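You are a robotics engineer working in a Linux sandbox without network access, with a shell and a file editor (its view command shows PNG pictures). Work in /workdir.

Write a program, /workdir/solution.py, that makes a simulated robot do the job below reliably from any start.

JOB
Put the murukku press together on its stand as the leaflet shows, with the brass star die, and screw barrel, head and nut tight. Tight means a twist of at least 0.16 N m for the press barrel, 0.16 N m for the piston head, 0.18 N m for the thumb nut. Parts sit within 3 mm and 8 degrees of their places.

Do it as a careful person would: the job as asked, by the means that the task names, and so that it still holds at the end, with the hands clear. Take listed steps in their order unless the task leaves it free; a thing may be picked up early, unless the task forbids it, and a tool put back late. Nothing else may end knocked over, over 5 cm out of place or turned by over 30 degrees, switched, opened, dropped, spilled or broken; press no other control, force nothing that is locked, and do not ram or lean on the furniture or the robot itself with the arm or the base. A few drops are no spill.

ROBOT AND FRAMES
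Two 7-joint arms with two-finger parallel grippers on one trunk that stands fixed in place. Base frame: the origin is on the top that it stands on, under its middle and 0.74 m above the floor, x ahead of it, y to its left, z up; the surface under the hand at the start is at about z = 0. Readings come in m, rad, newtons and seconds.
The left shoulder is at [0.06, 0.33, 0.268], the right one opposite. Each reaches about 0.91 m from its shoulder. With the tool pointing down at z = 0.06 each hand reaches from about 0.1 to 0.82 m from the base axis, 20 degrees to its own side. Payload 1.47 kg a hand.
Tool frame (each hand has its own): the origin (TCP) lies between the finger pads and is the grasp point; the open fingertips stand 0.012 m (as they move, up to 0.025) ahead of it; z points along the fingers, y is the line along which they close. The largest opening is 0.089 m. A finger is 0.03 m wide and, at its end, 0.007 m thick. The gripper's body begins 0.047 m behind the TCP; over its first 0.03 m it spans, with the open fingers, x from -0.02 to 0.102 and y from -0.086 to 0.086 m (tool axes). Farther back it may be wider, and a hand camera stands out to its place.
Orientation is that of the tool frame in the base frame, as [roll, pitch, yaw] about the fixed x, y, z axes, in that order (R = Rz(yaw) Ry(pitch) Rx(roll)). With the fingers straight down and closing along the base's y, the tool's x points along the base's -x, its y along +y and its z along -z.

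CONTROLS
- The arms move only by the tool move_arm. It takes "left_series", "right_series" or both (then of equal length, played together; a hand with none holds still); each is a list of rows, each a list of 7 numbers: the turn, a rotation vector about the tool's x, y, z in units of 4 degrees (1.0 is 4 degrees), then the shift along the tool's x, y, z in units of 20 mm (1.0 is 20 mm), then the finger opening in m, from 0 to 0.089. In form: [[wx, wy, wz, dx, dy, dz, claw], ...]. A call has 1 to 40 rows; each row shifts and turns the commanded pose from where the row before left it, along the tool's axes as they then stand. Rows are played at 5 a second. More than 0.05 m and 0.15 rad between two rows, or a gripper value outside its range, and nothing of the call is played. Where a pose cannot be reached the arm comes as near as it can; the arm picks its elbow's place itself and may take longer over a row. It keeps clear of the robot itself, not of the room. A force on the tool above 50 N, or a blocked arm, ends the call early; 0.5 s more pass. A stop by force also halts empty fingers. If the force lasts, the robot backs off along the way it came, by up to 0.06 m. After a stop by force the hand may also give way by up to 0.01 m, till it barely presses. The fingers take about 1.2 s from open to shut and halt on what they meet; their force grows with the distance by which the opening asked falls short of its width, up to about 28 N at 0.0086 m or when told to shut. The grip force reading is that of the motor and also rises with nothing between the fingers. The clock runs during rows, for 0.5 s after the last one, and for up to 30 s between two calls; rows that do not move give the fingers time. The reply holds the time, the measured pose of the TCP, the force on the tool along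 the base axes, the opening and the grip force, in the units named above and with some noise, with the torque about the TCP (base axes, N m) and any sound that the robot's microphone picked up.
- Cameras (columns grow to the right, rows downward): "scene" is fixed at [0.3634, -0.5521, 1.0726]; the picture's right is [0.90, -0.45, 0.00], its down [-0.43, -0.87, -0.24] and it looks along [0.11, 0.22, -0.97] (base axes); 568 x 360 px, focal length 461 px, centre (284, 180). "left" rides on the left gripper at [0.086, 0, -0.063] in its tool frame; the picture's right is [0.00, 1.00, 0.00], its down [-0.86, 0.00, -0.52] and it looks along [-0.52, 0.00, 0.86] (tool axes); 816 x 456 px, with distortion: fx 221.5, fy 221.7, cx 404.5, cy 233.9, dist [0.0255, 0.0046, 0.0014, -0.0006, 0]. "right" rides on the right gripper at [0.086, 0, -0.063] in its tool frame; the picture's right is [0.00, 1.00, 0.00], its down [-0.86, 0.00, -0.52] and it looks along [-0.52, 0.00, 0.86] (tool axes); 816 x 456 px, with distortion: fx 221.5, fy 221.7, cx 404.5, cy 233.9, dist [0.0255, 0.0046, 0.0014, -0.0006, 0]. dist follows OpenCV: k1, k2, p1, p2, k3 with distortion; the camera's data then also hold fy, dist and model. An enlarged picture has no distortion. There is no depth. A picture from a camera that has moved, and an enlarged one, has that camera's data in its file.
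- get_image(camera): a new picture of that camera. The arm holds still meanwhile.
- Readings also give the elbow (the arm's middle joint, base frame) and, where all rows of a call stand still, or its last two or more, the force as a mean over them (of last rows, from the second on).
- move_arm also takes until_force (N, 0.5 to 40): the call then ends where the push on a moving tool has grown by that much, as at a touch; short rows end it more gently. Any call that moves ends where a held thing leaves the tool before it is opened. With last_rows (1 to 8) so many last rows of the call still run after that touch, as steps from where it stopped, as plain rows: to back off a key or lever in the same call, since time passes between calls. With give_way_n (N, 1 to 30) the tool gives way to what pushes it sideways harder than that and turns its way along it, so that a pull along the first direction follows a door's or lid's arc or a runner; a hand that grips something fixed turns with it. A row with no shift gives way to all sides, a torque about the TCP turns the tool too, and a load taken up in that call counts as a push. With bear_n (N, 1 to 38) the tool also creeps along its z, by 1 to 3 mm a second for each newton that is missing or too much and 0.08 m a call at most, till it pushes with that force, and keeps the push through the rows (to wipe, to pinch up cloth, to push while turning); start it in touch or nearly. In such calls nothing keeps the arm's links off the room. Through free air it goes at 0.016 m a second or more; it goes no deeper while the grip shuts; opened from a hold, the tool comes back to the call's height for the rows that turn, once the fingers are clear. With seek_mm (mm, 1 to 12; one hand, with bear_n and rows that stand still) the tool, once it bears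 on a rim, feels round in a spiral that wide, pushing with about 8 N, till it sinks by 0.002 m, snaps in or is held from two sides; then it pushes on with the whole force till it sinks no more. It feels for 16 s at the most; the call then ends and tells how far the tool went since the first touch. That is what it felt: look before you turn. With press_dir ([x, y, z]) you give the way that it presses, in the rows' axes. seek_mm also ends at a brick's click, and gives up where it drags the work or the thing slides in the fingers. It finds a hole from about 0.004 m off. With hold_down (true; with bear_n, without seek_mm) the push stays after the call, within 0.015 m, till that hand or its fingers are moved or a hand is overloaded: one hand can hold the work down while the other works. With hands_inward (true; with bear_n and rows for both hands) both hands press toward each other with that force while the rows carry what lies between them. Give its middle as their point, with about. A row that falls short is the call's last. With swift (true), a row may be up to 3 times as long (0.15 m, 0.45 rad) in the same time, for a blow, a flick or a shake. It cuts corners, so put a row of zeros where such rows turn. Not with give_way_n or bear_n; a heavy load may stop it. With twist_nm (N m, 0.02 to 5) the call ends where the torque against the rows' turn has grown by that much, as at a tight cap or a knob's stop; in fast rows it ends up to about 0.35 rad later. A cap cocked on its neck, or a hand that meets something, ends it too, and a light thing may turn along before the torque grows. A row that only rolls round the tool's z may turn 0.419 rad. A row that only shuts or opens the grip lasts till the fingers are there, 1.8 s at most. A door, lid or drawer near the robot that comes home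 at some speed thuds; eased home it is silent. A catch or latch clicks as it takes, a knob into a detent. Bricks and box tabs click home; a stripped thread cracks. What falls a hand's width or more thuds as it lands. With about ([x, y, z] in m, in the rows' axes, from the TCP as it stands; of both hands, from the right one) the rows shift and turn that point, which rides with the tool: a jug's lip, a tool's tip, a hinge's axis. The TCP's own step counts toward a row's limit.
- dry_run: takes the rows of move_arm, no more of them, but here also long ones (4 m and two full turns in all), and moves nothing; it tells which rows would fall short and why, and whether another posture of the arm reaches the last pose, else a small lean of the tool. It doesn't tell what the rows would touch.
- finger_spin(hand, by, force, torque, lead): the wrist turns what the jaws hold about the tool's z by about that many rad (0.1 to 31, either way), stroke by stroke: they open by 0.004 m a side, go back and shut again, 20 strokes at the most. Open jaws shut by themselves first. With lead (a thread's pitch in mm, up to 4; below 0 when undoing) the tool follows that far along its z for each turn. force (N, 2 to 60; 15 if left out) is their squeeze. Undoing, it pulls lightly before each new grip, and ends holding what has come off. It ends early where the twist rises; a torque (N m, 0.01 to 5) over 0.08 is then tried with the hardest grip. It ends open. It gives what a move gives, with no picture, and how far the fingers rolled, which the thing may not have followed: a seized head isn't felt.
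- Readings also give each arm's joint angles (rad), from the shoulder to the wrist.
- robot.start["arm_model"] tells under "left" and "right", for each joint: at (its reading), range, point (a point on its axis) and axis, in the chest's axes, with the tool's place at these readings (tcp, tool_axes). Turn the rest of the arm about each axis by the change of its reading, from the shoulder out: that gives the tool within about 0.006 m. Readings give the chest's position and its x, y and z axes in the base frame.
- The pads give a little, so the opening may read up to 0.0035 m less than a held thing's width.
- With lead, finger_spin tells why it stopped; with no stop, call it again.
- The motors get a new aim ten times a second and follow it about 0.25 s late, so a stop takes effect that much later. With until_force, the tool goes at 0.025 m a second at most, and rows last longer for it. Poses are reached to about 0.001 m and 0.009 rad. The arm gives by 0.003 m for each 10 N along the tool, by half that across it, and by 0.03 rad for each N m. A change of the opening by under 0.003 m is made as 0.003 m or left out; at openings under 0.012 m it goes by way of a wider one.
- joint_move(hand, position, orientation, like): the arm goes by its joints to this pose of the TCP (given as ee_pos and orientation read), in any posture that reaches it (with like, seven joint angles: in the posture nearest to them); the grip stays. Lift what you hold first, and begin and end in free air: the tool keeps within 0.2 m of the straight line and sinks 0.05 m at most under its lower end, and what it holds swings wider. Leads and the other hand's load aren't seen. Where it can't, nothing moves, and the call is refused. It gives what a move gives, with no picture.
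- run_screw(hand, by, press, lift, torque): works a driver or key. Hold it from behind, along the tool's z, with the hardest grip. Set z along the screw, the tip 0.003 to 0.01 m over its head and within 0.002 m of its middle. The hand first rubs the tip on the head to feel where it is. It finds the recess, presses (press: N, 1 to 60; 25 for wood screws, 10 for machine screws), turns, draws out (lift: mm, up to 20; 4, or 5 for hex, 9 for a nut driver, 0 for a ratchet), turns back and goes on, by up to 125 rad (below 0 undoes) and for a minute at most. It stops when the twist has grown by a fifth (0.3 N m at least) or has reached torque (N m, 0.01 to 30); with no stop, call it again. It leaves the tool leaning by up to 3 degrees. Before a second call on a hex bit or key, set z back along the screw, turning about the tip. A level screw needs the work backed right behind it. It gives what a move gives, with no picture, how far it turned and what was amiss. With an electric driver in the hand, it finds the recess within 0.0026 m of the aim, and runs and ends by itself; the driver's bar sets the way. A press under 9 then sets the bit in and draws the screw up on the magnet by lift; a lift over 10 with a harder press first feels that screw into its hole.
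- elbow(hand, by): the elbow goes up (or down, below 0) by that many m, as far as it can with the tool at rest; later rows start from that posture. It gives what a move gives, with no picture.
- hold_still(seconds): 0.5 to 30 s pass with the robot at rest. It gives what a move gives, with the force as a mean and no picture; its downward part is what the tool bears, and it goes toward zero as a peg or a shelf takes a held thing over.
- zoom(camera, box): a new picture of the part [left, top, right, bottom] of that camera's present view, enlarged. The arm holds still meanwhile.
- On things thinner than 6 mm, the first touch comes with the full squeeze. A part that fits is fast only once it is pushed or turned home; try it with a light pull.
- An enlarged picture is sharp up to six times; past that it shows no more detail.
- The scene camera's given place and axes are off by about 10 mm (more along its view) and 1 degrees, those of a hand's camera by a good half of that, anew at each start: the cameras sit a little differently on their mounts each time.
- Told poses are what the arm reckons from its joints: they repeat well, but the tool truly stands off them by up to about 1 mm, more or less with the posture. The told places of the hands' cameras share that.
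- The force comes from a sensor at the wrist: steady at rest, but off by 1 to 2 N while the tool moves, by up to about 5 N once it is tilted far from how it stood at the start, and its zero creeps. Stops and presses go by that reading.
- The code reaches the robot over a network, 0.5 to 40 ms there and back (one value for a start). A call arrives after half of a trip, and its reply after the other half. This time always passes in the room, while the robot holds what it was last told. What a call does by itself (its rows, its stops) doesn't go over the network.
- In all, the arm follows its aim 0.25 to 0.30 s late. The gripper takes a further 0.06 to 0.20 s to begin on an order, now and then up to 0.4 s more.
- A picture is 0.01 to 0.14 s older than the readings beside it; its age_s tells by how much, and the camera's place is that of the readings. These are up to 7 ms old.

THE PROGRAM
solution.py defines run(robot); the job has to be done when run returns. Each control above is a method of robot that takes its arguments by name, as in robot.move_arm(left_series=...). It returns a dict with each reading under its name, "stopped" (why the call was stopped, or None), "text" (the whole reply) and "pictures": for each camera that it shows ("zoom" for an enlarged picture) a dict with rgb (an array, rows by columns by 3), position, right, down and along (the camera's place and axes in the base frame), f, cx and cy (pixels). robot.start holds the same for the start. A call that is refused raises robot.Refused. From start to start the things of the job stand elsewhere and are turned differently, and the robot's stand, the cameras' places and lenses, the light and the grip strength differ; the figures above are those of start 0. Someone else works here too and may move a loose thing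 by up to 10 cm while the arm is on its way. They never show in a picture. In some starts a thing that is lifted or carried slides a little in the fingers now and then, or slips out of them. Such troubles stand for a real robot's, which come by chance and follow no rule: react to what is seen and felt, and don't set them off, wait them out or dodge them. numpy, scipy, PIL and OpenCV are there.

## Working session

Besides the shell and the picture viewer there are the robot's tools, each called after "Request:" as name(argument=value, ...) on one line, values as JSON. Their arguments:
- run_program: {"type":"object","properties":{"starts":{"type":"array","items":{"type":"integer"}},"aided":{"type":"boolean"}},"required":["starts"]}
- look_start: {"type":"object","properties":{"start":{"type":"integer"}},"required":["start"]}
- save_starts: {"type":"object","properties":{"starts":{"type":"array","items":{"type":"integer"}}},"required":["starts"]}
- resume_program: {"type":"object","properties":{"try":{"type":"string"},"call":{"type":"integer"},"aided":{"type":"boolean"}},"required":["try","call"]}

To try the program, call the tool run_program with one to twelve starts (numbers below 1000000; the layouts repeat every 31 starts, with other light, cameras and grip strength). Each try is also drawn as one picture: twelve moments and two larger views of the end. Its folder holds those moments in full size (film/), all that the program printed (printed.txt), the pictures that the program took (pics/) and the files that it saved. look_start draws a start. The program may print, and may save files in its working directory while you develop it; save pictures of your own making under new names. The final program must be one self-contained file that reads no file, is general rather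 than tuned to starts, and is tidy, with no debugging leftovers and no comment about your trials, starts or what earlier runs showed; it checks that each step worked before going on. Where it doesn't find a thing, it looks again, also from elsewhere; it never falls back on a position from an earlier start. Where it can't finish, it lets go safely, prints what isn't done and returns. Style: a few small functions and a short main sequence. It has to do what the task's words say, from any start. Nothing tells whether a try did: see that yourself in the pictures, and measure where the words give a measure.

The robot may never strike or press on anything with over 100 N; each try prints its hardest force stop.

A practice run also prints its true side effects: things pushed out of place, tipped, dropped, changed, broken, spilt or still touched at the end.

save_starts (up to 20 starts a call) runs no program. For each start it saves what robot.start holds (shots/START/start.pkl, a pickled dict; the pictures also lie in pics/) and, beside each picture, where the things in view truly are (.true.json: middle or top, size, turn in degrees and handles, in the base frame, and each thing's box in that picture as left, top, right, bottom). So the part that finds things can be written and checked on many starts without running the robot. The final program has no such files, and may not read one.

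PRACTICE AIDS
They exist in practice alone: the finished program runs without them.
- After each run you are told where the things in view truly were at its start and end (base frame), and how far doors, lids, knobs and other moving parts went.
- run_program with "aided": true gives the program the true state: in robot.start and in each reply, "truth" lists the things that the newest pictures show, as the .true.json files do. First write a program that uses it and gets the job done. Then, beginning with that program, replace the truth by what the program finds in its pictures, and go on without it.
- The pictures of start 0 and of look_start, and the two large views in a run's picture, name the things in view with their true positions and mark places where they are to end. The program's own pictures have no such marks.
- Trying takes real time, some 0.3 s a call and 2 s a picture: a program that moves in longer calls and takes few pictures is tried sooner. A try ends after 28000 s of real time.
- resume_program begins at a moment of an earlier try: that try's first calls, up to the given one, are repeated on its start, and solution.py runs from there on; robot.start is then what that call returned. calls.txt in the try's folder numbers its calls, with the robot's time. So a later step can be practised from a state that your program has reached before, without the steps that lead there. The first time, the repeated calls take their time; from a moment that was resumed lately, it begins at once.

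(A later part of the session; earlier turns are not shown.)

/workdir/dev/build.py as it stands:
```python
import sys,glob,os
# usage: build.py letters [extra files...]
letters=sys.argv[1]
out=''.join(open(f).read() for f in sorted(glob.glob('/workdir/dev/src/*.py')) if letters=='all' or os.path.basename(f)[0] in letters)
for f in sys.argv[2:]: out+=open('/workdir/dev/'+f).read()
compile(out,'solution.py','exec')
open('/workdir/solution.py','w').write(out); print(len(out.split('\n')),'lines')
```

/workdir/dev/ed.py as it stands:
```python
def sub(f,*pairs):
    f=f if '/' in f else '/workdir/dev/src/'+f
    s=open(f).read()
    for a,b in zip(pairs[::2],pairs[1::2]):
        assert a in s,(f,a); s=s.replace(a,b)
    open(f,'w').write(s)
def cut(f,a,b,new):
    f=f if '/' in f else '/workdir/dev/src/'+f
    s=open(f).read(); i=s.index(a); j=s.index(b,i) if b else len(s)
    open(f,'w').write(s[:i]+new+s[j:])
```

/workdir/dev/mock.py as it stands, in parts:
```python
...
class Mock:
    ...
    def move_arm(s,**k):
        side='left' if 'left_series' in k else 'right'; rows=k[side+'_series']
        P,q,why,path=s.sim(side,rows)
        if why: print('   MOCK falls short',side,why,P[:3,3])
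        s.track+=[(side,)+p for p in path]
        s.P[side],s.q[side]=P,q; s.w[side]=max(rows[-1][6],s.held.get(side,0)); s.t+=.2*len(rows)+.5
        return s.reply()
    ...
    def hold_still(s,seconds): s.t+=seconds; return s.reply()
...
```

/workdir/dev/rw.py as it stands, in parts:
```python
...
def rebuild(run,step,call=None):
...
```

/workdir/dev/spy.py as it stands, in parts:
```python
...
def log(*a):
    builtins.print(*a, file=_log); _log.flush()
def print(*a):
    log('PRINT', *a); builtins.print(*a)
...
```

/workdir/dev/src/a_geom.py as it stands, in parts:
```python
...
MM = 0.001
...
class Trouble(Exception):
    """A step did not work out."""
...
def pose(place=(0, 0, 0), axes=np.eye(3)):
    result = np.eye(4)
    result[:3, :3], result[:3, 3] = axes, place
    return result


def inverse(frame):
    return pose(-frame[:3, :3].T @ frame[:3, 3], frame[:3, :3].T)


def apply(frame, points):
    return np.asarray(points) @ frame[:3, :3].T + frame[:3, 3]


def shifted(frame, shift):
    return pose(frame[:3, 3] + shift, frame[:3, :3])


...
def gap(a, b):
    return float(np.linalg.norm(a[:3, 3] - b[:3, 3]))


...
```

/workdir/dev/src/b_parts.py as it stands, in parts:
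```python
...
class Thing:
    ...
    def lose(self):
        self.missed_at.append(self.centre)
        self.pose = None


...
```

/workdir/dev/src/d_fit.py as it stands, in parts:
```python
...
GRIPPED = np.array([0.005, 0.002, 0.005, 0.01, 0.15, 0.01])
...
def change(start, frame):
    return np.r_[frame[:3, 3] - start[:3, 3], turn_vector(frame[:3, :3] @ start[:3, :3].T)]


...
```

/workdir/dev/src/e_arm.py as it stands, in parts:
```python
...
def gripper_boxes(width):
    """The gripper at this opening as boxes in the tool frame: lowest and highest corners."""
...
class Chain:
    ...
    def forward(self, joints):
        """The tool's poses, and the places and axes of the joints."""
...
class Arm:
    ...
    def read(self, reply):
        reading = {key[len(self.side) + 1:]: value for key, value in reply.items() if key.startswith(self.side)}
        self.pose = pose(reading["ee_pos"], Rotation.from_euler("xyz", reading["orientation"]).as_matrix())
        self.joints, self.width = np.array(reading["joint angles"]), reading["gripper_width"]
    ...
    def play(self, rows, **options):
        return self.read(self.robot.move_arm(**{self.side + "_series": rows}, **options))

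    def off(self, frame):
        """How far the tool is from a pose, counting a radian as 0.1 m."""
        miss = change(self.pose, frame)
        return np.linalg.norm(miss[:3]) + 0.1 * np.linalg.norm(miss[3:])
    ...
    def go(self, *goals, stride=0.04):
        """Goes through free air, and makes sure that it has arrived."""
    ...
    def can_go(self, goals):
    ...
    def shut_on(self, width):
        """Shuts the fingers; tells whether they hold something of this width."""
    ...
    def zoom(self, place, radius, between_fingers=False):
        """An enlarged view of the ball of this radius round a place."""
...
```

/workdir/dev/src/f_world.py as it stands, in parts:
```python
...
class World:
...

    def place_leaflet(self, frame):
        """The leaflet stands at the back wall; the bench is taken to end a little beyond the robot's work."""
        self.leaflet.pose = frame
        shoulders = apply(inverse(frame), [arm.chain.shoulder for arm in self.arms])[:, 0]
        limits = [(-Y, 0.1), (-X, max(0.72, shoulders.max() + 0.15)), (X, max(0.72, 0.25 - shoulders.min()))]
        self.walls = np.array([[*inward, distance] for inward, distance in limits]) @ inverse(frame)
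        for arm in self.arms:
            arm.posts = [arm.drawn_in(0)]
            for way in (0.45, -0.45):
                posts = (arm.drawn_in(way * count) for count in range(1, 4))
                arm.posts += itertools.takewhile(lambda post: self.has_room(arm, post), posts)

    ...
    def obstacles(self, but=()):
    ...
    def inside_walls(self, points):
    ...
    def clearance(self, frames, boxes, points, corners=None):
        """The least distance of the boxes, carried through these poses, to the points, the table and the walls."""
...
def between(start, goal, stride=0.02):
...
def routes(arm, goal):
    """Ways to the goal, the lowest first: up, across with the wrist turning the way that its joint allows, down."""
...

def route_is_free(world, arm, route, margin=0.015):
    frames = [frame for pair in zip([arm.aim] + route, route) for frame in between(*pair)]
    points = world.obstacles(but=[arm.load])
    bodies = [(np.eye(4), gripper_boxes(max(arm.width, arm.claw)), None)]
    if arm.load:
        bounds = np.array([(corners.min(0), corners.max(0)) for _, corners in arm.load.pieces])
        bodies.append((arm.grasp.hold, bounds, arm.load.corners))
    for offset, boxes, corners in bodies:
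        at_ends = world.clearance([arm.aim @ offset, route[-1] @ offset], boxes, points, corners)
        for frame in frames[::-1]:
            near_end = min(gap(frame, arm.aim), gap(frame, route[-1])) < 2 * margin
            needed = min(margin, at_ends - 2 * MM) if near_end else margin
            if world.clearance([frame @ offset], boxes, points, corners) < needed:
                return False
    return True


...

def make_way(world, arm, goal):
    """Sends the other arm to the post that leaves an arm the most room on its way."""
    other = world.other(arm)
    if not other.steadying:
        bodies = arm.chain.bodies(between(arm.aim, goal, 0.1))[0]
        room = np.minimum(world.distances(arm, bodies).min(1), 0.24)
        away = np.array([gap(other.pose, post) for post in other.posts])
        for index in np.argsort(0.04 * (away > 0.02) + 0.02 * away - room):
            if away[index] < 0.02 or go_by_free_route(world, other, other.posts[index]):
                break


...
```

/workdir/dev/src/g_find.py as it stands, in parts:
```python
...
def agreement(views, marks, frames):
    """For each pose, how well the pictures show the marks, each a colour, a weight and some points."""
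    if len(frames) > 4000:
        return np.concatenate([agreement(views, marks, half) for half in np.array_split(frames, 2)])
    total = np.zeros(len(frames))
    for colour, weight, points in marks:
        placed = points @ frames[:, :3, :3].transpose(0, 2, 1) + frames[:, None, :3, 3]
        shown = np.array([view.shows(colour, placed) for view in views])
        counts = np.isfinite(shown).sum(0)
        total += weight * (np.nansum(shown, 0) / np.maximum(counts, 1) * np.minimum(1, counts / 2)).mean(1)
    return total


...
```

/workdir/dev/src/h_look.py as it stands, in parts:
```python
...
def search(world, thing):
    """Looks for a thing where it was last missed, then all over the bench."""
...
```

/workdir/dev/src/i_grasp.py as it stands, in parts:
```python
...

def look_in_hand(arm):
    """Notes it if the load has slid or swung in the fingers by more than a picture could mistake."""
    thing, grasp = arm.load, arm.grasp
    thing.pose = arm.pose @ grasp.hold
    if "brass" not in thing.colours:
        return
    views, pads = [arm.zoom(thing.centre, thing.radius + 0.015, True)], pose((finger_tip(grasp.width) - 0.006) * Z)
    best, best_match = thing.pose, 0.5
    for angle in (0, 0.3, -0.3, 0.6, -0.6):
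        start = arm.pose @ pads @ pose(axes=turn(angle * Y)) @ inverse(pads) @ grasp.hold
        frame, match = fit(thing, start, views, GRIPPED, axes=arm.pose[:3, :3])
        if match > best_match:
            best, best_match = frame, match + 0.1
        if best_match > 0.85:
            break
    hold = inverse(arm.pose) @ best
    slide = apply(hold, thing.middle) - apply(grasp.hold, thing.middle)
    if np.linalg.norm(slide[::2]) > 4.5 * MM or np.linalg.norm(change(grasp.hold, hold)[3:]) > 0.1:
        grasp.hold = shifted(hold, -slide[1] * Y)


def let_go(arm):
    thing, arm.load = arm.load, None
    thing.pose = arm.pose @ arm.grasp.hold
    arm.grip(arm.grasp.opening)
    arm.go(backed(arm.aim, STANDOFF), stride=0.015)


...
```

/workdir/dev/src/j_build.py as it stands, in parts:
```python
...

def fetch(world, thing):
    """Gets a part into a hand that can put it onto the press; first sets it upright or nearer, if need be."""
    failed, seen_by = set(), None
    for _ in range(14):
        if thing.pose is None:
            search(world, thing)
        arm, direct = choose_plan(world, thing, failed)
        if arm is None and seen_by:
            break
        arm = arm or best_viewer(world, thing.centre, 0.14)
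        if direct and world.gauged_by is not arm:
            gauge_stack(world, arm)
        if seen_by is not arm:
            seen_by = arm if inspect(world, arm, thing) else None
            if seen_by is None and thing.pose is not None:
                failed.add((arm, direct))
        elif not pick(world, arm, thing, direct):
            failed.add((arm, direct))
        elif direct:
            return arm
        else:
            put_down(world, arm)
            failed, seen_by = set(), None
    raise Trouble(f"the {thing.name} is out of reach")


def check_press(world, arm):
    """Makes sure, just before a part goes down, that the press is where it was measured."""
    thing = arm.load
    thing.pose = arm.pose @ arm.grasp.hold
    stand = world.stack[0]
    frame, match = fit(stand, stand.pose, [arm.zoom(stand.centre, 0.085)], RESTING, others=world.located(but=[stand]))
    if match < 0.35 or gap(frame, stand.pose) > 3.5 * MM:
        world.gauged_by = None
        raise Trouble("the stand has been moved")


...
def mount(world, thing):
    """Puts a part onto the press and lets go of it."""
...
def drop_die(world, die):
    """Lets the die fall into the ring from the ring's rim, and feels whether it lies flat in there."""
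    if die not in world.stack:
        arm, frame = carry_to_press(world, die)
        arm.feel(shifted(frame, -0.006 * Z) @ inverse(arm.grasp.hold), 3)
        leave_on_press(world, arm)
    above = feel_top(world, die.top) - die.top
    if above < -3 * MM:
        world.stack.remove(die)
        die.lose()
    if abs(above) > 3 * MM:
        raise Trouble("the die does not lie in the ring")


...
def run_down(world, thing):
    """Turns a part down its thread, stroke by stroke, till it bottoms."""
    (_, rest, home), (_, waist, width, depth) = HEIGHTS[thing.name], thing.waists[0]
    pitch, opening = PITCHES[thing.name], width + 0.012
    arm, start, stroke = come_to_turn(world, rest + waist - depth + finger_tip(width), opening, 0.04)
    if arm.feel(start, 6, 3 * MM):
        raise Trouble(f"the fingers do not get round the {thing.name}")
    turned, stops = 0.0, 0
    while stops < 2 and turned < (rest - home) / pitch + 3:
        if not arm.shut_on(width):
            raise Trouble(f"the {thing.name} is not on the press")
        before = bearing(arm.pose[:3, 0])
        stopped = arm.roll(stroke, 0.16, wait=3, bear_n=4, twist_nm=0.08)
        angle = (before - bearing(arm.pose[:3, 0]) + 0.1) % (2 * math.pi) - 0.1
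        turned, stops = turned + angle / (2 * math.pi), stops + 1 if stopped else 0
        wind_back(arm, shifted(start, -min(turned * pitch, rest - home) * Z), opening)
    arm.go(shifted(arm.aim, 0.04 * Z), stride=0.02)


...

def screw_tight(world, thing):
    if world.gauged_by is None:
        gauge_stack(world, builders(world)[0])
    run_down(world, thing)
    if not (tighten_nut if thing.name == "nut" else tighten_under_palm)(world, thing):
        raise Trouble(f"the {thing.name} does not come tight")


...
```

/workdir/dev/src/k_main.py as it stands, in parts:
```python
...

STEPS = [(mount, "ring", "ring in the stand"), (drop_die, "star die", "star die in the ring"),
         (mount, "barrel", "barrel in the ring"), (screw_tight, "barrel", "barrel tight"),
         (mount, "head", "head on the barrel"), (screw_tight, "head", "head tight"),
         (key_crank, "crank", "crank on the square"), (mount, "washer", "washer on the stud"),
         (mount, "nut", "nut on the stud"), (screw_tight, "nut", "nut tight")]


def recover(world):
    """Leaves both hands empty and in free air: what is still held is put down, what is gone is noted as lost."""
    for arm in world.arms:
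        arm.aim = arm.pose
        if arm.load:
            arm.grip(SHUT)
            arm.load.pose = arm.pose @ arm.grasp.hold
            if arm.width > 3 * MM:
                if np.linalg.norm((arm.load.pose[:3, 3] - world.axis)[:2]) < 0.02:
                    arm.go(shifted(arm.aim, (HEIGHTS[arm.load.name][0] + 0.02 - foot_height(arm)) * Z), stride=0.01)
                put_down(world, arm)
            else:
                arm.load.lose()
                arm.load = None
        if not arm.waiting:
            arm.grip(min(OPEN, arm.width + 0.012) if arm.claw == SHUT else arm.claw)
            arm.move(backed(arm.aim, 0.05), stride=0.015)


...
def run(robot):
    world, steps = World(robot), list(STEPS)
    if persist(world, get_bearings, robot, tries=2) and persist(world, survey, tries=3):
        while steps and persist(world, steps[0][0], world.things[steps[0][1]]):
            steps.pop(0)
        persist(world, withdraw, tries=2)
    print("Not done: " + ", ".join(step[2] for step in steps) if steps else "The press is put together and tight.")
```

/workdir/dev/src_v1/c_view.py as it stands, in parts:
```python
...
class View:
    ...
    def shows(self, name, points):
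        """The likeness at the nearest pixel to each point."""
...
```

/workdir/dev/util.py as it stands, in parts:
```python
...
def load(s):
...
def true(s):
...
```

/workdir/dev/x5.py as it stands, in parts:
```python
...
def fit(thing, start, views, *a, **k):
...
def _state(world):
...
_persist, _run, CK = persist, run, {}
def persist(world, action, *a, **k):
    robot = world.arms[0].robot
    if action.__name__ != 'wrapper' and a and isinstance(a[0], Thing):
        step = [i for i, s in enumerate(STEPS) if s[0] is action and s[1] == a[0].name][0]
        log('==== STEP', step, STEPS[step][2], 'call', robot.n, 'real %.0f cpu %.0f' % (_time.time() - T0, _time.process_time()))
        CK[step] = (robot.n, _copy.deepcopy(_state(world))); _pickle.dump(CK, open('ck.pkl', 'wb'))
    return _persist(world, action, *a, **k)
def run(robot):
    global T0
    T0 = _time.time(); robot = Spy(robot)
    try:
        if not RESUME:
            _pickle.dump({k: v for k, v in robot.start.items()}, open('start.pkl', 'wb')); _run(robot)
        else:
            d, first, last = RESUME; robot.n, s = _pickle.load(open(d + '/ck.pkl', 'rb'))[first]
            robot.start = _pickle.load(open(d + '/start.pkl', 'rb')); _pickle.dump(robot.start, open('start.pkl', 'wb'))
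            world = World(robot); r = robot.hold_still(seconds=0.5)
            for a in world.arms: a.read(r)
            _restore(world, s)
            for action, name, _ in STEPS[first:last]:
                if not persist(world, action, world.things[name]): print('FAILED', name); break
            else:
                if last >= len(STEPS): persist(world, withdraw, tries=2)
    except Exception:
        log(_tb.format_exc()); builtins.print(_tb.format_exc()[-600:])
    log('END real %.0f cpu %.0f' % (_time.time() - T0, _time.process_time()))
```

```bash
cd /workdir; grep -n 'move_a l' runs/029_start18/log.txt | sed 's/f=\[.*q=/q=/' | cut -c1-170 | head -40; cat > solution.py <<'E'
import numpy as np
def run(robot):
    r=robot.hold_still(seconds=0.5)
    def show(r): print(r['time'],r['left_ee_pos'],r['left_orientation'],r['left_elbow'],r['left_joint angles'],[l for l in r['text'].split('\n') if l and not l.startswith(('left_','right_','chest','time','truth'))])
    show(r)
    for by in (0.3,0.3):
        try: show(robot.elbow(hand='left',by=by))
        except robot.Refused as e: print('refused',e)
    show(robot.move_arm(left_series=[[0,0,0,0,0,0,0.089]]))
    show(robot.move_arm(left_series=[[0,0,0,0,0,-1,0.089]]*3))
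E
```

```text
1:  #1 move_a l {'n': 7} t=3 p=[0.2863 0.4358 0.5502] tilt=0.2 yaw=0 q=[-0.8 -0.5  0.2  1.5  0.1  2.1  2.6] 
4:  #4 move_a l {'n': 10} t=9 p=[0.2486 0.5188 0.2703] tilt=0.1 yaw=15 q=[-0.9 -0.7  0.1  2.5  0.1  1.3  2.5] 
6:  #7 move_a l {'n': 29} t=16 p=[0.3458 0.5449 0.27  ] tilt=0.1 yaw=-165 q=[-0.1 -0.4 -0.4  2.3 -0.2  1.3 -0.2] 
8:  #10 move_a l {'n': 12} t=19 p=[0.4345 0.2348 0.2699] tilt=0.1 yaw=150 q=[ 0.3 -0.3 -0.   2.2 -0.   1.2 -0.3] 
10:  #13 move_a l {'n': 26} t=25 p=[0.3484 0.2856 0.2698] tilt=0.0 yaw=-45 q=[-0.3 -0.7  0.3  2.5  0.2  1.3  2.3] 
12:  #16 move_a l {'n': 10} t=28 p=[0.3504 0.1244 0.2698] tilt=0.1 yaw=-90 q=[-0.  -0.5  0.5  2.3  0.2  1.3  2. ] 
14:  #19 move_a l {'n': 32} t=36 p=[0.3501 0.0249 0.2697] tilt=0.1 yaw=90 q=[ 0.5 -0.2  0.3  2.1  0.1  1.2 -0.8] 
17:  #24 move_a l {'n': 10} t=43 p=[ 0.3165 -0.2709  0.2698] tilt=0.3 yaw=45 q=[ 0.9  0.7  0.4  0.9 -0.3  1.5 -1.1] 
19:  #27 move_a l {'n': 29} t=50 p=[ 0.3877 -0.1999  0.2693] tilt=0.1 yaw=-135 q=[ 1.1  0.5 -0.1  1.2  0.   1.4  1.8] 
22:  #30 move_a l {'n': 14} t=54 p=[0.2983 0.2621 0.2392] tilt=0.0 yaw=-90 q=[ 0.7 -0.9 -0.3  2.7 -0.2  1.3  2.1] 
24:  #33 move_a l {'n': 26} t=60 p=[0.2987 0.2118 0.1382] tilt=0.1 yaw=120 q=[ 1.4 -0.9 -0.9  2.8 -0.8  1.2  0. ] 
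25:  #34 move_a l {'n': 1} t=61 p=[0.2989 0.2111 0.1401] tilt=0.1 yaw=120 q=[ 1.4 -0.9 -0.9  2.8 -0.8  1.2  0. ] 
27:  #37 move_a l {'n': 22} t=66 p=[0.2019 0.1866 0.2201] tilt=0.1 yaw=15 q=[ 1.8 -1.4 -0.7  2.8 -0.6  1.7 -1.3] 
29:  #40 move_a l {'n': 29} t=73 p=[0.395  0.2377 0.1399] tilt=0.2 yaw=-165 q=[ 1.3 -0.5 -1.   2.6 -0.5  0.9  0.9] 
45:  #43 move_a l {'n': 5} t=104 p=[0.295  0.214  0.1403] tilt=0.1 yaw=-150 q=[ 1.1 -0.8 -0.6  2.8 -0.5  1.   1.4] 
47:  #46 move_a l {'n': 29} t=111 p=[0.2954 0.2136 0.14  ] tilt=0.3 yaw=60 q=[ 1.5 -1.2 -1.   2.8 -0.9  1.4 -0.9] 
53:  #49 move_a l {'n': 16} t=116 p=[0.4592 0.4845 0.1395] tilt=0.3 yaw=150 q=[ 1.3 -0.9 -1.4  2.3 -1.   1.3 -0.2] 
55:  #52 move_a l {'n': 26} t=122 p=[0.4592 0.4839 0.1392] tilt=0.0 yaw=-60 q=[ 1.2 -0.4 -1.5  2.3 -0.5  0.9  2.1] 
60:  #55 move_a l {'n': 12} t=128 p=[0.4583 0.4837 0.1106] tilt=0.2 yaw=-103 q=[ 1.3 -0.6 -1.6  2.3 -0.8  1.   1.5] 
64:  #57 move_a l {'n': 1} t=129 p=[0.4582 0.4832 0.08  ] tilt=0.2 yaw=-103 q=[ 1.4 -0.6 -1.7  2.3 -0.8  0.9  1.6] 
65:  #58 move_a l {'n': 14, 'until_force': 6} t=133 p=[0.458  0.4828 0.0399] tilt=0.2 yaw=-103 q=[ 1.5 -0.6 -1.9  2.3 -0.9  0.8  1.6] 
66:  #59 move_a l {'n': 1} t=135 p=[0.4583 0.4828 0.0399] tilt=0.2 yaw=-103 q=[ 1.5 -0.6 -1.9  2.3 -0.9  0.8  1.6] 
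67:  #60 move_a l {'n': 4} t=136 p=[0.4581 0.4833 0.08  ] tilt=0.2 yaw=-103 q=[ 1.4 -0.6 -1.7  2.3 -0.8  0.9  1.6] 
68:  #62 move_a l {'n': 19} t=141 p=[0.2942 0.2133 0.0702] tilt=0.3 yaw=150 q=[ 1.4 -0.8 -1.2  2.9 -1.   0.9  0.6] 
76:  #65 move_a l {'n': 1} t=142 p=[0.2942 0.2135 0.0701] tilt=0.4 yaw=150 q=[ 1.4 -0.8 -1.2  2.9 -1.   0.9  0.6] 
78:  #66 move_a l {'n': 1} t=142 p=[0.2922 0.2089 0.0704] tilt=0.4 yaw=150 q=[ 1.5 -0.8 -1.2  2.9 -1.   0.9  0.7] 
79:  #67 move_a l {'n': 29, 'until_force': 3} t=148 p=[0.2924 0.2088 0.0497] tilt=0.4 yaw=150 q=[ 1.5 -0.7 -1.3  2.9 -1.   0.8  0.7] stopped in row 23 (left hand): FORCE;
81:  #68 move_a l {'n': 2} t=148 p=[0.2945 0.2134 0.0525] tilt=0.4 yaw=150 q=[ 1.5 -0.8 -1.3  2.9 -1.   0.9  0.6] 
82:  #69 move_a l {'n': 12, 'until_force': 3} t=151 p=[0.295  0.2136 0.0447] tilt=0.4 yaw=150 q=[ 1.5 -0.7 -1.3  2.9 -1.   0.8  0.7] stopped in row 11 (left hand): FORCE;
84:  #70 move_a l {'n': 1} t=152 p=[0.295  0.2136 0.0446] tilt=0.4 yaw=150 q=[ 1.5 -0.7 -1.3  2.9 -1.   0.8  0.7] 
85:  #71 move_a l {'n': 5} t=154 p=[0.2952 0.2134 0.1149] tilt=0.3 yaw=150 q=[ 1.4 -0.9 -1.   2.8 -0.8  1.1  0.6] 
90:  #73 move_a l {'n': 17} t=163 p=[0.309  0.4734 0.141 ] tilt=0.4 yaw=-120 q=[ 0.6 -1.  -1.   2.7 -0.9  1.3  1.2] 
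91:  #74 move_a l {'n': 1} t=163 p=[0.3101 0.4736 0.1399] tilt=0.4 yaw=-120 q=[ 0.6 -1.  -1.   2.7 -0.9  1.3  1.3] 
93:  #77 move_a l {'n': 27} t=170 p=[0.3103 0.4727 0.1398] tilt=0.5 yaw=105 q=[ 0.8 -1.4 -1.1  2.7 -1.1  1.6 -0.9] 
98:  #80 move_a l {'n': 18} t=183 p=[0.3096 0.4733 0.1113] tilt=0.4 yaw=-150 q=[ 0.7 -1.1 -1.2  2.7 -1.1  1.3  0.8] 
102:  #82 move_a l {'n': 1} t=184 p=[0.3094 0.4736 0.0805] tilt=0.5 yaw=-150 q=[ 0.7 -1.1 -1.3  2.8 -1.1  1.2  0.8] 
103:  #83 move_a l {'n': 14, 'until_force': 6} t=187 p=[0.3099 0.4734 0.0409] tilt=0.4 yaw=-150 q=[ 0.8 -1.1 -1.5  2.8 -1.3  1.1  0.9] 
104:  #84 move_a l {'n': 1} t=189 p=[0.3099 0.4734 0.041 ] tilt=0.3 yaw=-150 q=[ 0.8 -1.1 -1.5  2.8 -1.3  1.1  0.9] 
105:  #85 move_a l {'n': 5} t=190 p=[0.309  0.4732 0.0811] tilt=0.3 yaw=-150 q=[ 0.7 -1.1 -1.3  2.8 -1.1  1.2  0.8] 
106:  #87 move_a l {'n': 14} t=194 p=[0.2955 0.2137 0.0786] tilt=0.1 yaw=150 q=[ 1.5 -1.  -1.2  2.9 -1.   1.1  0.7] 
```

Request:
resume_program(try="029_start18", call=60, aided=true)

```text
start 18: the program ran to its end; ended at 142 s after 5 calls; force stops 0; side effects: none; picture: runs/030_start18/film.png
truly, at the start (base frame, m): press stand middle [0.296, 0.214, 0.011], turned -162.0 degrees; die ring middle [0.459, 0.483, 0.02], turned -139.0 degrees; star die middle [0.31, 0.473, 0.022], turned -91.0 degrees; crank middle [0.305, -0.053, 0.035], turned -29.0 degrees; washer middle [0.299, -0.189, 0.023], turned -95.0 degrees; press barrel middle [0.435, 0.567, 0.037], turned -159.0 degrees; piston head middle [0.44, -0.029, 0.038], turned 97.0 degrees; thumb nut middle [0.368, -0.242, 0.019], turned 13.0 degrees; die board middle [0.36, 0.473, 0.011], turned -91.0 degrees; sev die middle [0.311, 0.553, 0.022],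 turned -91.0 degrees; ribbon die middle [0.31, 0.393, 0.022], turned -91.0 degrees; murukku press leaflet middle [0.587, 0.158, 0.133], turned -91.0 degrees; crank board middle [0.358, -0.134, 0.011], turned -95.0 degrees
truly, at the end (base frame, m): press stand middle [0.296, 0.214, 0.011], turned -162.0 degrees; die ring middle [0.465, 0.482, 0.019], turned -130.0 degrees; star die middle [0.31, 0.473, 0.022], turned -91.0 degrees; crank middle [0.305, -0.053, 0.035], turned -29.0 degrees; washer middle [0.299, -0.189, 0.023], turned -95.0 degrees; press barrel middle [0.431, 0.567, 0.037], turned 177.0 degrees; piston head middle [0.44, -0.029, 0.038], turned 97.0 degrees; thumb nut middle [0.368, -0.242, 0.019], turned 13.0 degrees; die board middle [0.36, 0.473, 0.011], turned -91.0 degrees; sev die middle [0.311, 0.553, 0.022], turned -91.0 degrees; ribbon die middle [0.31, 0.393, 0.022], turned -91.0 degrees; murukku press leaflet middle [0.587, 0.158, 0.133], turned -91.0 degrees
136.9 [0.458, 0.483, 0.0796] [-3.138, 0.0, 1.346] [0.0829, 0.506, 0.507] [1.407, -0.586, -1.747, 2.335, -0.796, 0.871, 1.555] []
138.3 [0.4579, 0.4833, 0.0796] [3.139, 0.0, 1.344] [0.1199, 0.404, 0.55] [1.775, -0.194, -2.15, 2.388, -0.264, 0.661, 1.171] ['left hand out of reach, approached as far as the arm can: row 1']
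139.1 [0.458, 0.4832, 0.0797] [3.139, 0.0, 1.344] [0.1199, 0.404, 0.55] [1.775, -0.194, -2.149, 2.388, -0.265, 0.663, 1.173] ['left hand out of reach, approached as far as the arm can: row 1']
140.5 [0.458, 0.4832, 0.0797] [3.139, 0.0, 1.344] [0.1199, 0.404, 0.55] [1.775, -0.195, -2.149, 2.388, -0.265, 0.663, 1.173] ["left joints allow a turn about the tool's z of: [4.887, -1.92]"]
141.6 [0.4582, 0.4834, 0.1395] [3.139, -0.002, 1.344] [0.1072, 0.3359, 0.562] [1.705, 0.045, -2.077, 2.339, 0.054, 0.822, 0.935] ["left joints allow a turn about the tool's z of: [4.014, -2.793]"]
```

```bash
cd /workdir/dev; cat > t24.py <<'E'
from rw import *
for run in sys.argv[1:]:
    g,w,r=rebuild(run,min(pickle.load(open('/workdir/runs/'+run+'/ck.pkl','rb'))))
    Q={'l':[], 'r':[]}
    for l in open('/workdir/runs/'+run+'/log.txt'):
        m=re.match(r' +#(\d+) move_a (.) .* p=\[([^]]*)\].* w=(\S+) .*q=\[([^]]*)\]',l)
        if m: Q[m[2]].append(np.array(m[5].split(),float))
    for k,q in Q.items():
        if not q: continue
        ch=w.arms[k=='r'].chain; q=np.array(q); F,pv,_=ch.forward(q)
        print(run,k,'shoulder-wall %.2f'%w.inside_walls(ch.shoulder),'elbow-wall min %.2f'%w.inside_walls(pv[:,3]).min(),'wrist-wall %.2f'%w.inside_walls(pv[:,5]).min(), 'elbow-leaflet %.2f'%g['cKDTree'](g['apply'](w.leaflet.pose,w.leaflet.skin)).query(pv[:,3])[0].min())
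E
python t24.py 029_start0 029_start1 029_start13 029_start3 027_start28; python - <<'E'
from util import *
for s in range(31):
    T=true(s); t=T.get('murukku press leaflet')
    if t:
        a=np.radians(t['yaw']); n=np.array([-np.sin(a),np.cos(a)]); c=np.array(t['centre'][:2])
        print(s,t['yaw'],['%.2f'%(0.1+(c-np.array(sh))@n) for sh in ([.06,.33],[.06,-.33])],end=' | ')
E
```

```text
029_start0 l shoulder-wall 0.20 elbow-wall min 0.15 wrist-wall 0.21 elbow-leaflet 0.32
029_start0 r shoulder-wall 0.69 elbow-wall min 0.44 wrist-wall 0.15 elbow-leaflet 0.45
029_start1 l shoulder-wall 0.62 elbow-wall min 0.44 wrist-wall 0.22 elbow-leaflet 0.41
029_start1 r shoulder-wall 0.15 elbow-wall min 0.06 wrist-wall 0.25 elbow-leaflet 0.57
029_start13 l shoulder-wall 0.35 elbow-wall min 0.25 wrist-wall 0.27 elbow-leaflet 0.48
029_start13 r shoulder-wall 0.43 elbow-wall min 0.23 wrist-wall 0.34 elbow-leaflet 0.50
029_start3 l shoulder-wall 0.61 elbow-wall min 0.37 wrist-wall 0.20 elbow-leaflet 0.49
029_start3 r shoulder-wall 0.17 elbow-wall min 0.12 wrist-wall 0.26 elbow-leaflet 0.80
027_start28 l shoulder-wall 0.25 elbow-wall min 0.12 wrist-wall 0.25 elbow-leaflet 0.24
027_start28 r shoulder-wall 0.71 elbow-wall min 0.45 wrist-wall 0.31 elbow-leaflet 0.46
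0 -42.0 ['0.21', '0.70'] | 1 -135.0 ['0.73', '0.26'] | 2 -91.0 ['0.58', '0.57'] | 3 -90.0 ['0.62', '0.62'] | 4 -93.0 ['0.60', '0.56'] | 5 -92.0 ['0.58', '0.56'] | 6 -46.0 ['0.24', '0.69'] | 7 -44.0 ['0.19', '0.66'] | 8 -42.0 ['0.18', '0.67'] | 9 -88.0 ['0.61', '0.63'] | 10 -90.0 ['0.62', '0.62'] | 11 -137.0 ['0.68', '0.20'] | 12 -89.0 ['0.67', '0.69'] | 13 -91.0 ['0.54', '0.53'] | 14 -84.0 ['0.53', '0.60'] | 15 -89.0 ['0.57', '0.59'] | 16 -89.0 ['0.58', '0.59'] | 17 -93.0 ['0.64', '0.60'] | 18 -91.0 ['0.63', '0.62'] | 19 -46.0 ['0.24', '0.69'] | 20 -135.0 ['0.68', '0.21'] | 21 -46.0 ['0.23', '0.69'] | 22 -91.0 ['0.54', '0.53'] | 23 -86.0 ['0.55', '0.60'] | 24 -91.0 ['0.67', '0.66'] | 25 -91.0 ['0.57', '0.56'] | 26 -44.0 ['0.23', '0.70'] | 27 -45.0 ['0.26', '0.72'] | 28 -44.0 ['0.25', '0.72'] | 29 -47.0 ['0.29', '0.74'] | 30 -45.0 ['0.26', '0.73'] | 
```

```bash
cd /workdir; cat dev/ed.py; python - <<'E'
import sys; sys.path.insert(0,'dev')
from ed import *
sub('g_find','''        shown = np.array([view.shows(colour, placed) for view in views])
''','''        shown = np.reshape([view.shows(colour, placed) for view in views], (len(views), *placed.shape[:2]))
''')
cut('f_world','def route_is_free','def make_way','''def route_is_free(world, arm, route, widening):
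    """Whether hand and load keep a safe distance; from a tight place at either end it has to grow at this rate."""
    frames = [frame for pair in zip([arm.aim] + route, route) for frame in between(*pair)]
    points = world.obstacles(but=[arm.load])
    bodies = [(np.eye(4), gripper_boxes(max(arm.width, arm.claw)), None)]
    if arm.load:
        bounds = np.array([(corners.min(0), corners.max(0)) for _, corners in arm.load.pieces])
        bodies.append((arm.grasp.hold, bounds, arm.load.corners))
    for offset, boxes, corners in bodies:
        ends = [(end, world.clearance([end @ offset], boxes, points, corners)) for end in (arm.aim, route[-1])]
        for frame in frames[::-1]:
            needed = min(room - 2 * MM + widening * max(0, gap(frame, end) - 0.03) for end, room in ends)
            if world.clearance([frame @ offset], boxes, points, corners) < min(needed, 0.015):
                return False
    return True


def go_by_free_route(world, arm, goal, onward=()):
    """Goes to a pose if there is a free way there, and on from there through the onward poses."""
    free = ((route, stride) for widening, stride in ((1.0, 0.03 if arm.load else 0.045), (0.03, 0.015))
            for route in routes(arm, goal) if route_is_free(world, arm, route, widening))
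    for route, stride in itertools.islice(free, 7):
        if arm.can_go(route + list(onward)):
            arm.go(*route, stride=stride)
            return True
    return False


''')
cut('i_grasp','def look_in_hand','def let_go','''def look_in_hand(arm):
    """Notes it if the load has slid or swung in the fingers by more than a picture could mistake."""
    thing, grasp = arm.load, arm.grasp
    thing.pose = arm.pose @ grasp.hold
    if "brass" in thing.colours:
        view = arm.zoom(thing.centre, thing.radius + 0.015, between_fingers=True)
        frame, match = fit(thing, thing.pose, [view], GRIPPED, axes=arm.pose[:3, :3])
        hold = inverse(arm.pose) @ frame
        slide = apply(hold, thing.middle) - apply(grasp.hold, thing.middle)
        if match > 0.5 and (np.linalg.norm(slide[::2]) > 4.5 * MM or np.linalg.norm(change(grasp.hold, hold)[3:]) > 0.16):
            grasp.hold = shifted(hold, -slide[1] * Y)


''')
sub('j_build','''def fetch(world, thing):
    """Gets a part into a hand that can put it onto the press; first sets it upright or nearer, if need be."""
    failed, seen_by = set(), None
    for _ in range(14):
        if thing.pose is None:
            search(world, thing)
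''','''def fetch(world, thing, enough=None):
    """Gets a part into a hand that can put it onto the press; first sets it upright or nearer, if need be."""
    failed, seen_by = set(), None
    for _ in range(14):
        if thing.pose is None:
            search(world, thing)
        if enough and enough(thing):
            return None
''')
sub('j_build','''def check_press(''','''def stand_up(world, thing):
    """Sets a lying part on its end before it can roll away."""
    fetch(world, thing, enough=lambda part: abs(part.pose[2, 2]) > 0.9)


def check_press(''')
sub('j_build','''        if not arm.shut_on(width):
            raise Trouble(f"the {thing.name} is not on the press")
''','''        if not arm.shut_on(width):
            world.take_off(thing)
            raise Trouble(f"the {thing.name} is not on the press")
''')
sub('j_build','''        world.stack.remove(die)
        die.lose()
''','''        world.take_off(die)
''')
sub('j_build','''def screw_tight(world, thing):
    if world.gauged_by is None:
''','''def screw_on(world, thing):
    """Puts a threaded part onto the press, runs it down and tightens it."""
    if thing not in world.stack:
        mount(world, thing)
    if world.gauged_by is None:
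''')
sub('f_world','''    def place_leaflet(''','''    def take_off(self, part):
        self.stack.remove(part)
        part.lose()

    def place_leaflet(''')
cut('k_main','STEPS =','def recover','''STEPS = [(mount, "ring", "ring in the stand"), (drop_die, "star die", "star die in the ring"),
         (screw_on, "barrel", "barrel screwed in"), (screw_on, "head", "head screwed on"),
         (key_crank, "crank", "crank on the square"), (mount, "washer", "washer on the stud"),
         (screw_on, "nut", "nut screwed on")]


''')
sub('k_main','''        while steps and''','''        persist(world, stand_up, world.things["barrel"], tries=3)
        while steps and''')
sub('e_arm','''        return self.read(self.robot.move_arm(**{self.side + "_series": rows}, **options))
''','''        try:
            return self.read(self.robot.move_arm(**{self.side + "_series": rows}, **options))
        except self.robot.Refused as refusal:
            raise Trouble(f"the {self.side} arm refuses: {refusal}") from refusal
''')
E
python - <<'E'
import re
s=open('/workdir/dev/x5.py').read()
s=s.replace("if action.__name__ != 'wrapper' and a and isinstance(a[0], Thing):","if action is stand_up: CK[-1] = (robot.n, _copy.deepcopy(_state(world))); _pickle.dump(CK, open('ck.pkl', 'wb')); log('==== STEP -1 call', robot.n)\n    elif action.__name__ != 'wrapper' and a and isinstance(a[0], Thing):")
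s=s.replace("            for action, name, _ in STEPS[first:last]:","            if first < 0: persist(world, stand_up, world.things['barrel'], tries=3); first = 0\n            for action, name, _ in STEPS[first:last]:")
open('/workdir/dev/x5.py','w').write(s)
E
python dev/build.py all spy.py x5.py
```

```text
def sub(f,*pairs):
    f=f if '/' in f else '/workdir/dev/src/'+f
    s=open(f).read()
    for a,b in zip(pairs[::2],pairs[1::2]):
        assert a in s,(f,a); s=s.replace(a,b)
    open(f,'w').write(s)
def cut(f,a,b,new):
    f=f if '/' in f else '/workdir/dev/src/'+f
    s=open(f).read(); i=s.index(a); j=s.index(b,i) if b else len(s)
    open(f,'w').write(s[:i]+new+s[j:])
1900 lines
Traceback (most recent call last):
  File "<stdin>", line 3, in <module>
  File "/workdir/dev/ed.py", line 3, in sub
    s=open(f).read()
      ~~~~^^^
FileNotFoundError: [Errno 2] No such file or directory: '/workdir/dev/src/g_find'
```

```bash
cd /workdir; sed -i "s|'/workdir/dev/src/'+f|'/workdir/dev/src/'+f.replace('.py','')+'.py'|" dev/ed.py; d=$(ls -dt /tmp/bash_jobs.*/* | sed -n 2p); ls $d; grep -c stand_up dev/x5.py
```

```text
pid
rc
stderr
stdout
waiter
2
```

```bash
cd /workdir; python - <<'E'
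import sys; sys.path.insert(0,'dev')
from ed import *
sub('g_find','''        shown = np.array([view.shows(colour, placed) for view in views])
''','''        shown = np.reshape([view.shows(colour, placed) for view in views], (len(views), *placed.shape[:2]))
''')
cut('f_world','def route_is_free','def make_way','''def route_is_free(world, arm, route, widening):
    """Whether hand and load keep a safe distance; from a tight place at either end it has to grow at this rate."""
    frames = [frame for pair in zip([arm.aim] + route, route) for frame in between(*pair)]
    points = world.obstacles(but=[arm.load])
    bodies = [(np.eye(4), gripper_boxes(max(arm.width, arm.claw)), None)]
    if arm.load:
        bounds = np.array([(corners.min(0), corners.max(0)) for _, corners in arm.load.pieces])
        bodies.append((arm.grasp.hold, bounds, arm.load.corners))
    for offset, boxes, corners in bodies:
        ends = [(end, world.clearance([end @ offset], boxes, points, corners)) for end in (arm.aim, route[-1])]
        for frame in frames[::-1]:
            needed = min(room - 2 * MM + widening * max(0, gap(frame, end) - 0.03) for end, room in ends)
            if world.clearance([frame @ offset], boxes, points, corners) < min(needed, 0.015):
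                return False
    return True


def go_by_free_route(world, arm, goal, onward=()):
    """Goes to a pose if there is a free way there, and on from there through the onward poses."""
    free = ((route, stride) for widening, stride in ((1.0, 0.03 if arm.load else 0.045), (0.03, 0.015))
            for route in routes(arm, goal) if route_is_free(world, arm, route, widening))
    for route, stride in itertools.islice(free, 7):
        if arm.can_go(route + list(onward)):
            arm.go(*route, stride=stride)
            return True
    return False


''')
cut('i_grasp','def look_in_hand','def let_go','''def look_in_hand(arm):
    """Notes it if the load has slid or swung in the fingers by more than a picture could mistake."""
    thing, grasp = arm.load, arm.grasp
    thing.pose = arm.pose @ grasp.hold
    if "brass" in thing.colours:
        view = arm.zoom(thing.centre, thing.radius + 0.015, True)
        frame, match = fit(thing, thing.pose, [view], GRIPPED, axes=arm.pose[:3, :3])
        hold = inverse(arm.pose) @ frame
        slide = apply(hold, thing.middle) - apply(grasp.hold, thing.middle)
        if match > 0.5 and (np.linalg.norm(slide[::2]) > 4.5 * MM or np.linalg.norm(change(grasp.hold, hold)[3:]) > 0.16):
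            grasp.hold = shifted(hold, -slide[1] * Y)


''')
sub('j_build','''def fetch(world, thing):
    """Gets a part into a hand that can put it onto the press; first sets it upright or nearer, if need be."""
    failed, seen_by = set(), None
    for _ in range(14):
        if thing.pose is None:
            search(world, thing)
''','''def fetch(world, thing, enough=None):
    """Gets a part into a hand that can put it onto the press; first sets it upright or nearer, if need be."""
    failed, seen_by = set(), None
    for _ in range(14):
        if thing.pose is None:
            search(world, thing)
        if enough and enough(thing):
            return None
''')
sub('j_build','''def check_press(''','''def stand_up(world, thing):
    """Sets a lying part on its end before it can roll away."""
    fetch(world, thing, enough=lambda part: abs(part.pose[2, 2]) > 0.9)


def check_press(''')
sub('j_build','''        if not arm.shut_on(width):
            raise Trouble(f"the {thing.name} is not on the press")
''','''        if not arm.shut_on(width):
            world.take_off(thing)
            raise Trouble(f"the {thing.name} is not on the press")
''')
sub('j_build','''        world.stack.remove(die)
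        die.lose()
''','''        world.take_off(die)
''')
sub('j_build','''def screw_tight(world, thing):
    if world.gauged_by is None:
''','''def screw_on(world, thing):
    """Puts a threaded part onto the press, runs it down and tightens it."""
    if thing not in world.stack:
        mount(world, thing)
    if world.gauged_by is None:
''')
sub('f_world','''    def place_leaflet(''','''    def take_off(self, part):
        self.stack.remove(part)
        part.lose()

    def place_leaflet(''')
cut('k_main','STEPS =','def recover','''STEPS = [(mount, "ring", "ring in the stand"), (drop_die, "star die", "star die in the ring"),
         (screw_on, "barrel", "barrel screwed in"), (screw_on, "head", "head screwed on"),
         (key_crank, "crank", "crank on the square"), (mount, "washer", "washer on the stud"),
         (screw_on, "nut", "nut screwed on")]


''')
sub('k_main','''        while steps and''','''        persist(world, stand_up, world.things["barrel"], tries=3)
        while steps and''')
sub('e_arm','''        return self.read(self.robot.move_arm(**{self.side + "_series": rows}, **options))
''','''        try:
            return self.read(self.robot.move_arm(**{self.side + "_series": rows}, **options))
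        except self.robot.Refused as refusal:
            raise Trouble(f"the {self.side} arm refuses: {refusal}") from refusal
''')
E
python dev/build.py all spy.py x5.py
```

```text
1910 lines
```

Request:
run_program(starts=[3,18,1,2,0,13], aided=true)

```text
start 3: the program ran to its end; ended at 1453 s after 745 calls; force stops 0; side effects: none; picture: runs/031_start3/film.png
truly, at the start (base frame, m): press stand middle [0.329, 0.222, 0.011], turned -137.0 degrees; die ring middle [0.457, 0.6, 0.016], turned -116.0 degrees; star die middle [0.315, 0.47, 0.022], turned -90.0 degrees; crank middle [0.32, -0.065, 0.035], turned 167.0 degrees; washer middle [0.245, -0.113, 0.023], turned -105.0 degrees; press barrel middle [0.39, 0.484, 0.037], turned 56.0 degrees; piston head middle [0.346, -0.183, 0.038], turned -122.0 degrees; thumb nut middle [0.317, -0.274, 0.007], turned -52.0 degrees; crank board middle [0.314, -0.07, 0.011], turned -105.0 degrees; ribbon die middle [0.315, 0.39, 0.022], turned -90.0 degrees; murukku press leaflet middle [0.58, 0.221, 0.133], turned -90.0 degrees; die board middle [0.365, 0.47, 0.011], turned -90.0 degrees; sev die middle [0.315, 0.55, 0.022], turned -90.0 degrees
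truly, at the end (base frame, m): press stand middle [0.333, 0.222, 0.011], turned -140.0 degrees; die ring middle [0.333, 0.223, 0.025], turned 67.0 degrees; star die middle [0.333, 0.222, 0.021], turned 127.0 degrees; crank middle [0.358, 0.203, 0.165], turned -38.0 degrees; washer middle [0.333, 0.224, 0.155], turned -112.0 degrees; press barrel middle [0.333, 0.223, 0.07], turned -114.0 degrees; piston head middle [0.333, 0.223, 0.1], turned 144.0 degrees; thumb nut middle [0.333, 0.223, 0.164], turned -127.0 degrees
Setback: the head does not come tight.
Setback: the head does not come tight.
Setback: the right arm was stopped: stopped in row 10 (right hand): the held thing left the tool; the commanded pose is now the measured one.
The press is put together and tight.

start 18: the program ran to its end; ended at 1173 s after 563 calls; force stops 0; side effects: none; picture: runs/031_start18/film.png
truly, at the start (base frame, m): press stand middle [0.296, 0.214, 0.011], turned -162.0 degrees; die ring middle [0.459, 0.483, 0.02], turned -139.0 degrees; star die middle [0.31, 0.473, 0.022], turned -91.0 degrees; crank middle [0.305, -0.053, 0.035], turned -29.0 degrees; washer middle [0.299, -0.189, 0.023], turned -95.0 degrees; press barrel middle [0.435, 0.567, 0.037], turned -159.0 degrees; piston head middle [0.44, -0.029, 0.038], turned 97.0 degrees; thumb nut middle [0.368, -0.242, 0.019], turned 13.0 degrees; die board middle [0.36, 0.473, 0.011], turned -91.0 degrees; sev die middle [0.311, 0.553, 0.022], turned -91.0 degrees; ribbon die middle [0.31, 0.393, 0.022], turned -91.0 degrees; murukku press leaflet middle [0.587, 0.158, 0.133], turned -91.0 degrees; crank board middle [0.358, -0.134, 0.011], turned -95.0 degrees
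truly, at the end (base frame, m): press stand middle [0.297, 0.212, 0.011], turned -166.0 degrees; die ring middle [0.296, 0.212, 0.025], turned 147.0 degrees; star die middle [0.295, 0.211, 0.021], turned 57.0 degrees; crank middle [0.292, 0.244, 0.164], turned 95.0 degrees; press barrel middle [0.295, 0.212, 0.07], turned -167.0 degrees; piston head middle [0.295, 0.212, 0.1], turned 96.0 degrees; thumb nut middle [0.295, 0.212, 0.163], turned 65.0 degrees
The press is put together and tight.

start 1: the program ran to its end; ended at 689 s after 369 calls; force stops 1, the hardest at 55 N; side effects: press head is still touched; picture: runs/031_start1/film.png
truly, at the start (base frame, m): press stand middle [0.342, 0.236, 0.011], turned 3.0 degrees; die ring middle [0.612, 0.237, 0.02], turned -133.0 degrees; star die middle [0.583, 0.345, 0.022], turned -133.0 degrees; crank middle [0.177, 0.003, 0.035], turned -127.0 degrees; washer middle [0.127, -0.087, 0.023], turned -137.0 degrees; press barrel middle [0.721, 0.255, 0.034], turned -73.0 degrees; piston head middle [0.208, -0.097, 0.04], turned 42.0 degrees; thumb nut middle [0.119, -0.163, 0.013], turned -55.0 degrees; murukku press leaflet middle [0.569, -0.046, 0.133], turned -135.0 degrees; ribbon die middle [0.528, 0.286, 0.022], turned -133.0 degrees; crank board middle [0.209, -0.086, 0.011], turned -137.0 degrees; sev die middle [0.637, 0.404, 0.022], turned -133.0 degrees; die board middle [0.619, 0.311, 0.011], turned -133.0 degrees
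truly, at the end (base frame, m): press stand middle [0.344, 0.236, 0.011], turned 2.0 degrees; die ring middle [0.344, 0.236, 0.025], turned -162.0 degrees; star die middle [0.344, 0.235, 0.021], turned 169.0 degrees; crank middle [0.177, 0.003, 0.035], turned -127.0 degrees; washer middle [0.127, -0.087, 0.023], turned -137.0 degrees; press barrel middle [0.344, 0.236, 0.07], turned -106.0 degrees; piston head middle [0.272, 0.19, 0.48], turned 57.0 degrees; thumb nut middle [0.119, -0.163, 0.013], turned -55.0 degrees
Setback: the left arm was stopped: stopped in row 5 (left hand): the held thing left the tool; the commanded pose is now the measured one.
Setback: the left arm was stopped: stopped in row 11 (left hand): the held thing left the tool; the commanded pose is now the measured one.
Setback: the left arm was stopped: stopped in row 5 (left hand): the held thing left the tool; the commanded pose is now the measured one.
Setback: the left arm was stopped: stopped in row 4 (left hand): the held thing left the tool; the commanded pose is now the measured one.
Setback: the left arm fell short.
Setback: the left arm was stopped: stopped in row 1 (left hand): the force on the tool passed its limit at 55 N (the readings are from after the stop); the commanded pose is now the measured one.
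Setback: the left arm fell short.
Not done: head screwed on, crank on the square, washer on the stud, nut screwed on

start 2: the program ran to its end; ended at 1202 s after 594 calls; force stops 0; side effects: none; picture: runs/031_start2/film.png
truly, at the start (base frame, m): press stand middle [0.173, -0.045, 0.011], turned 48.0 degrees; die ring middle [0.325, 0.302, 0.02], turned 24.0 degrees; star die middle [0.236, 0.347, 0.022], turned -87.0 degrees; crank middle [0.241, -0.268, 0.035], turned 167.0 degrees; washer middle [0.26, -0.34, 0.023], turned -90.0 degrees; press barrel middle [0.349, 0.43, 0.037], turned -86.0 degrees; piston head middle [0.371, -0.266, 0.04], turned -105.0 degrees; thumb nut middle [0.307, -0.182, 0.019], turned 168.0 degrees; murukku press leaflet middle [0.534, -0.014, 0.133], turned -91.0 degrees; ribbon die middle [0.24, 0.267, 0.022], turned -87.0 degrees; die board middle [0.286, 0.35, 0.011], turned -87.0 degrees
truly, at the end (base frame, m): press stand middle [0.178, -0.046, 0.011], turned 43.0 degrees; die ring middle [0.179, -0.045, 0.025], turned -178.0 degrees; crank middle [0.203, -0.066, 0.165], turned -41.0 degrees; washer middle [0.179, -0.044, 0.155], turned -153.0 degrees; press barrel middle [0.179, -0.045, 0.07], turned 39.0 degrees; piston head middle [0.179, -0.045, 0.1], turned 142.0 degrees; thumb nut middle [0.179, -0.045, 0.164], turned -37.0 degrees
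Setback: the fingers have missed the ring.
The press is put together and tight.

start 0: the program ran to its end; ended at 853 s after 444 calls; force stops 0; side effects: none; picture: runs/031_start0/film.png
truly, at the start (base frame, m): press stand middle [0.472, -0.208, 0.011], turned -84.0 degrees; die ring middle [0.36, -0.04, 0.02], turned -50.0 degrees; star die middle [0.232, -0.073, 0.022], turned -30.0 degrees; crank middle [0.739, -0.366, 0.035], turned -178.0 degrees; washer middle [0.69, -0.493, 0.023], turned -45.0 degrees; press barrel middle [0.219, 0.06, 0.037], turned 29.0 degrees; piston head middle [0.618, -0.278, 0.03], turned 85.0 degrees; thumb nut middle [0.844, -0.463, 0.007], turned -20.0 degrees; murukku press leaflet middle [0.624, -0.035, 0.133], turned -42.0 degrees; ribbon die middle [0.302, -0.113, 0.022], turned -30.0 degrees; die board middle [0.257, -0.03, 0.011], turned -30.0 degrees; crank board middle [0.686, -0.411, 0.011], turned -45.0 degrees; sev die middle [0.162, -0.034, 0.022], turned -30.0 degrees
truly, at the end (base frame, m): press stand middle [0.473, -0.208, 0.011], turned -85.0 degrees; die ring middle [0.475, -0.208, 0.025], turned -100.0 degrees; star die middle [0.475, -0.209, 0.021], turned 142.0 degrees; crank middle [0.739, -0.366, 0.035], turned -178.0 degrees; washer middle [0.69, -0.493, 0.023], turned -45.0 degrees; press barrel middle [0.475, -0.209, 0.07], turned -42.0 degrees; piston head middle [0.474, -0.209, 0.1], turned -130.0 degrees; thumb nut middle [0.844, -0.463, 0.007], turned -20.0 degrees
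Setback: the barrel has been moved.
Setback: the barrel has been moved.
Setback: the head does not come tight.
Setback: the head does not come tight.
Setback: the head does not come tight.
Setback: the head does not come tight.
Setback: the head does not come tight.
Setback: the head does not come tight.
Not done: head screwed on, crank on the square, washer on the stud, nut screwed on

start 13: the program ran to its end; ended at 1226 s after 659 calls; force stops 0; side effects: none; picture: runs/031_start13/film.png
truly, at the start (base frame, m): press stand middle [0.202, -0.045, 0.011], turned -75.0 degrees; die ring middle [0.283, 0.224, 0.02], turned -179.0 degrees; star die middle [0.215, 0.22, 0.022], turned -90.0 degrees; crank middle [0.183, -0.237, 0.035], turned 93.0 degrees; press barrel middle [0.39, 0.211, 0.033], turned -77.0 degrees; piston head middle [0.354, -0.128, 0.028], turned -150.0 degrees; thumb nut middle [0.28, -0.423, 0.019], turned -114.0 degrees; murukku press leaflet middle [0.496, -0.018, 0.133], turned -91.0 degrees; crank board middle [0.265, -0.33, 0.011], turned -90.0 degrees; ribbon die middle [0.215, 0.14, 0.022], turned -90.0 degrees
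truly, at the end (base frame, m): press stand middle [0.202, -0.044, 0.011], turned -80.0 degrees; die ring middle [0.203, -0.044, 0.025], turned 134.0 degrees; crank middle [0.2, -0.012, 0.164], turned 91.0 degrees; press barrel middle [0.202, -0.044, 0.07], turned 88.0 degrees; piston head middle [0.201, -0.044, 0.1], turned 3.0 degrees; thumb nut middle [0.201, -0.044, 0.163], turned -36.0 degrees
The press is put together and tight.
```

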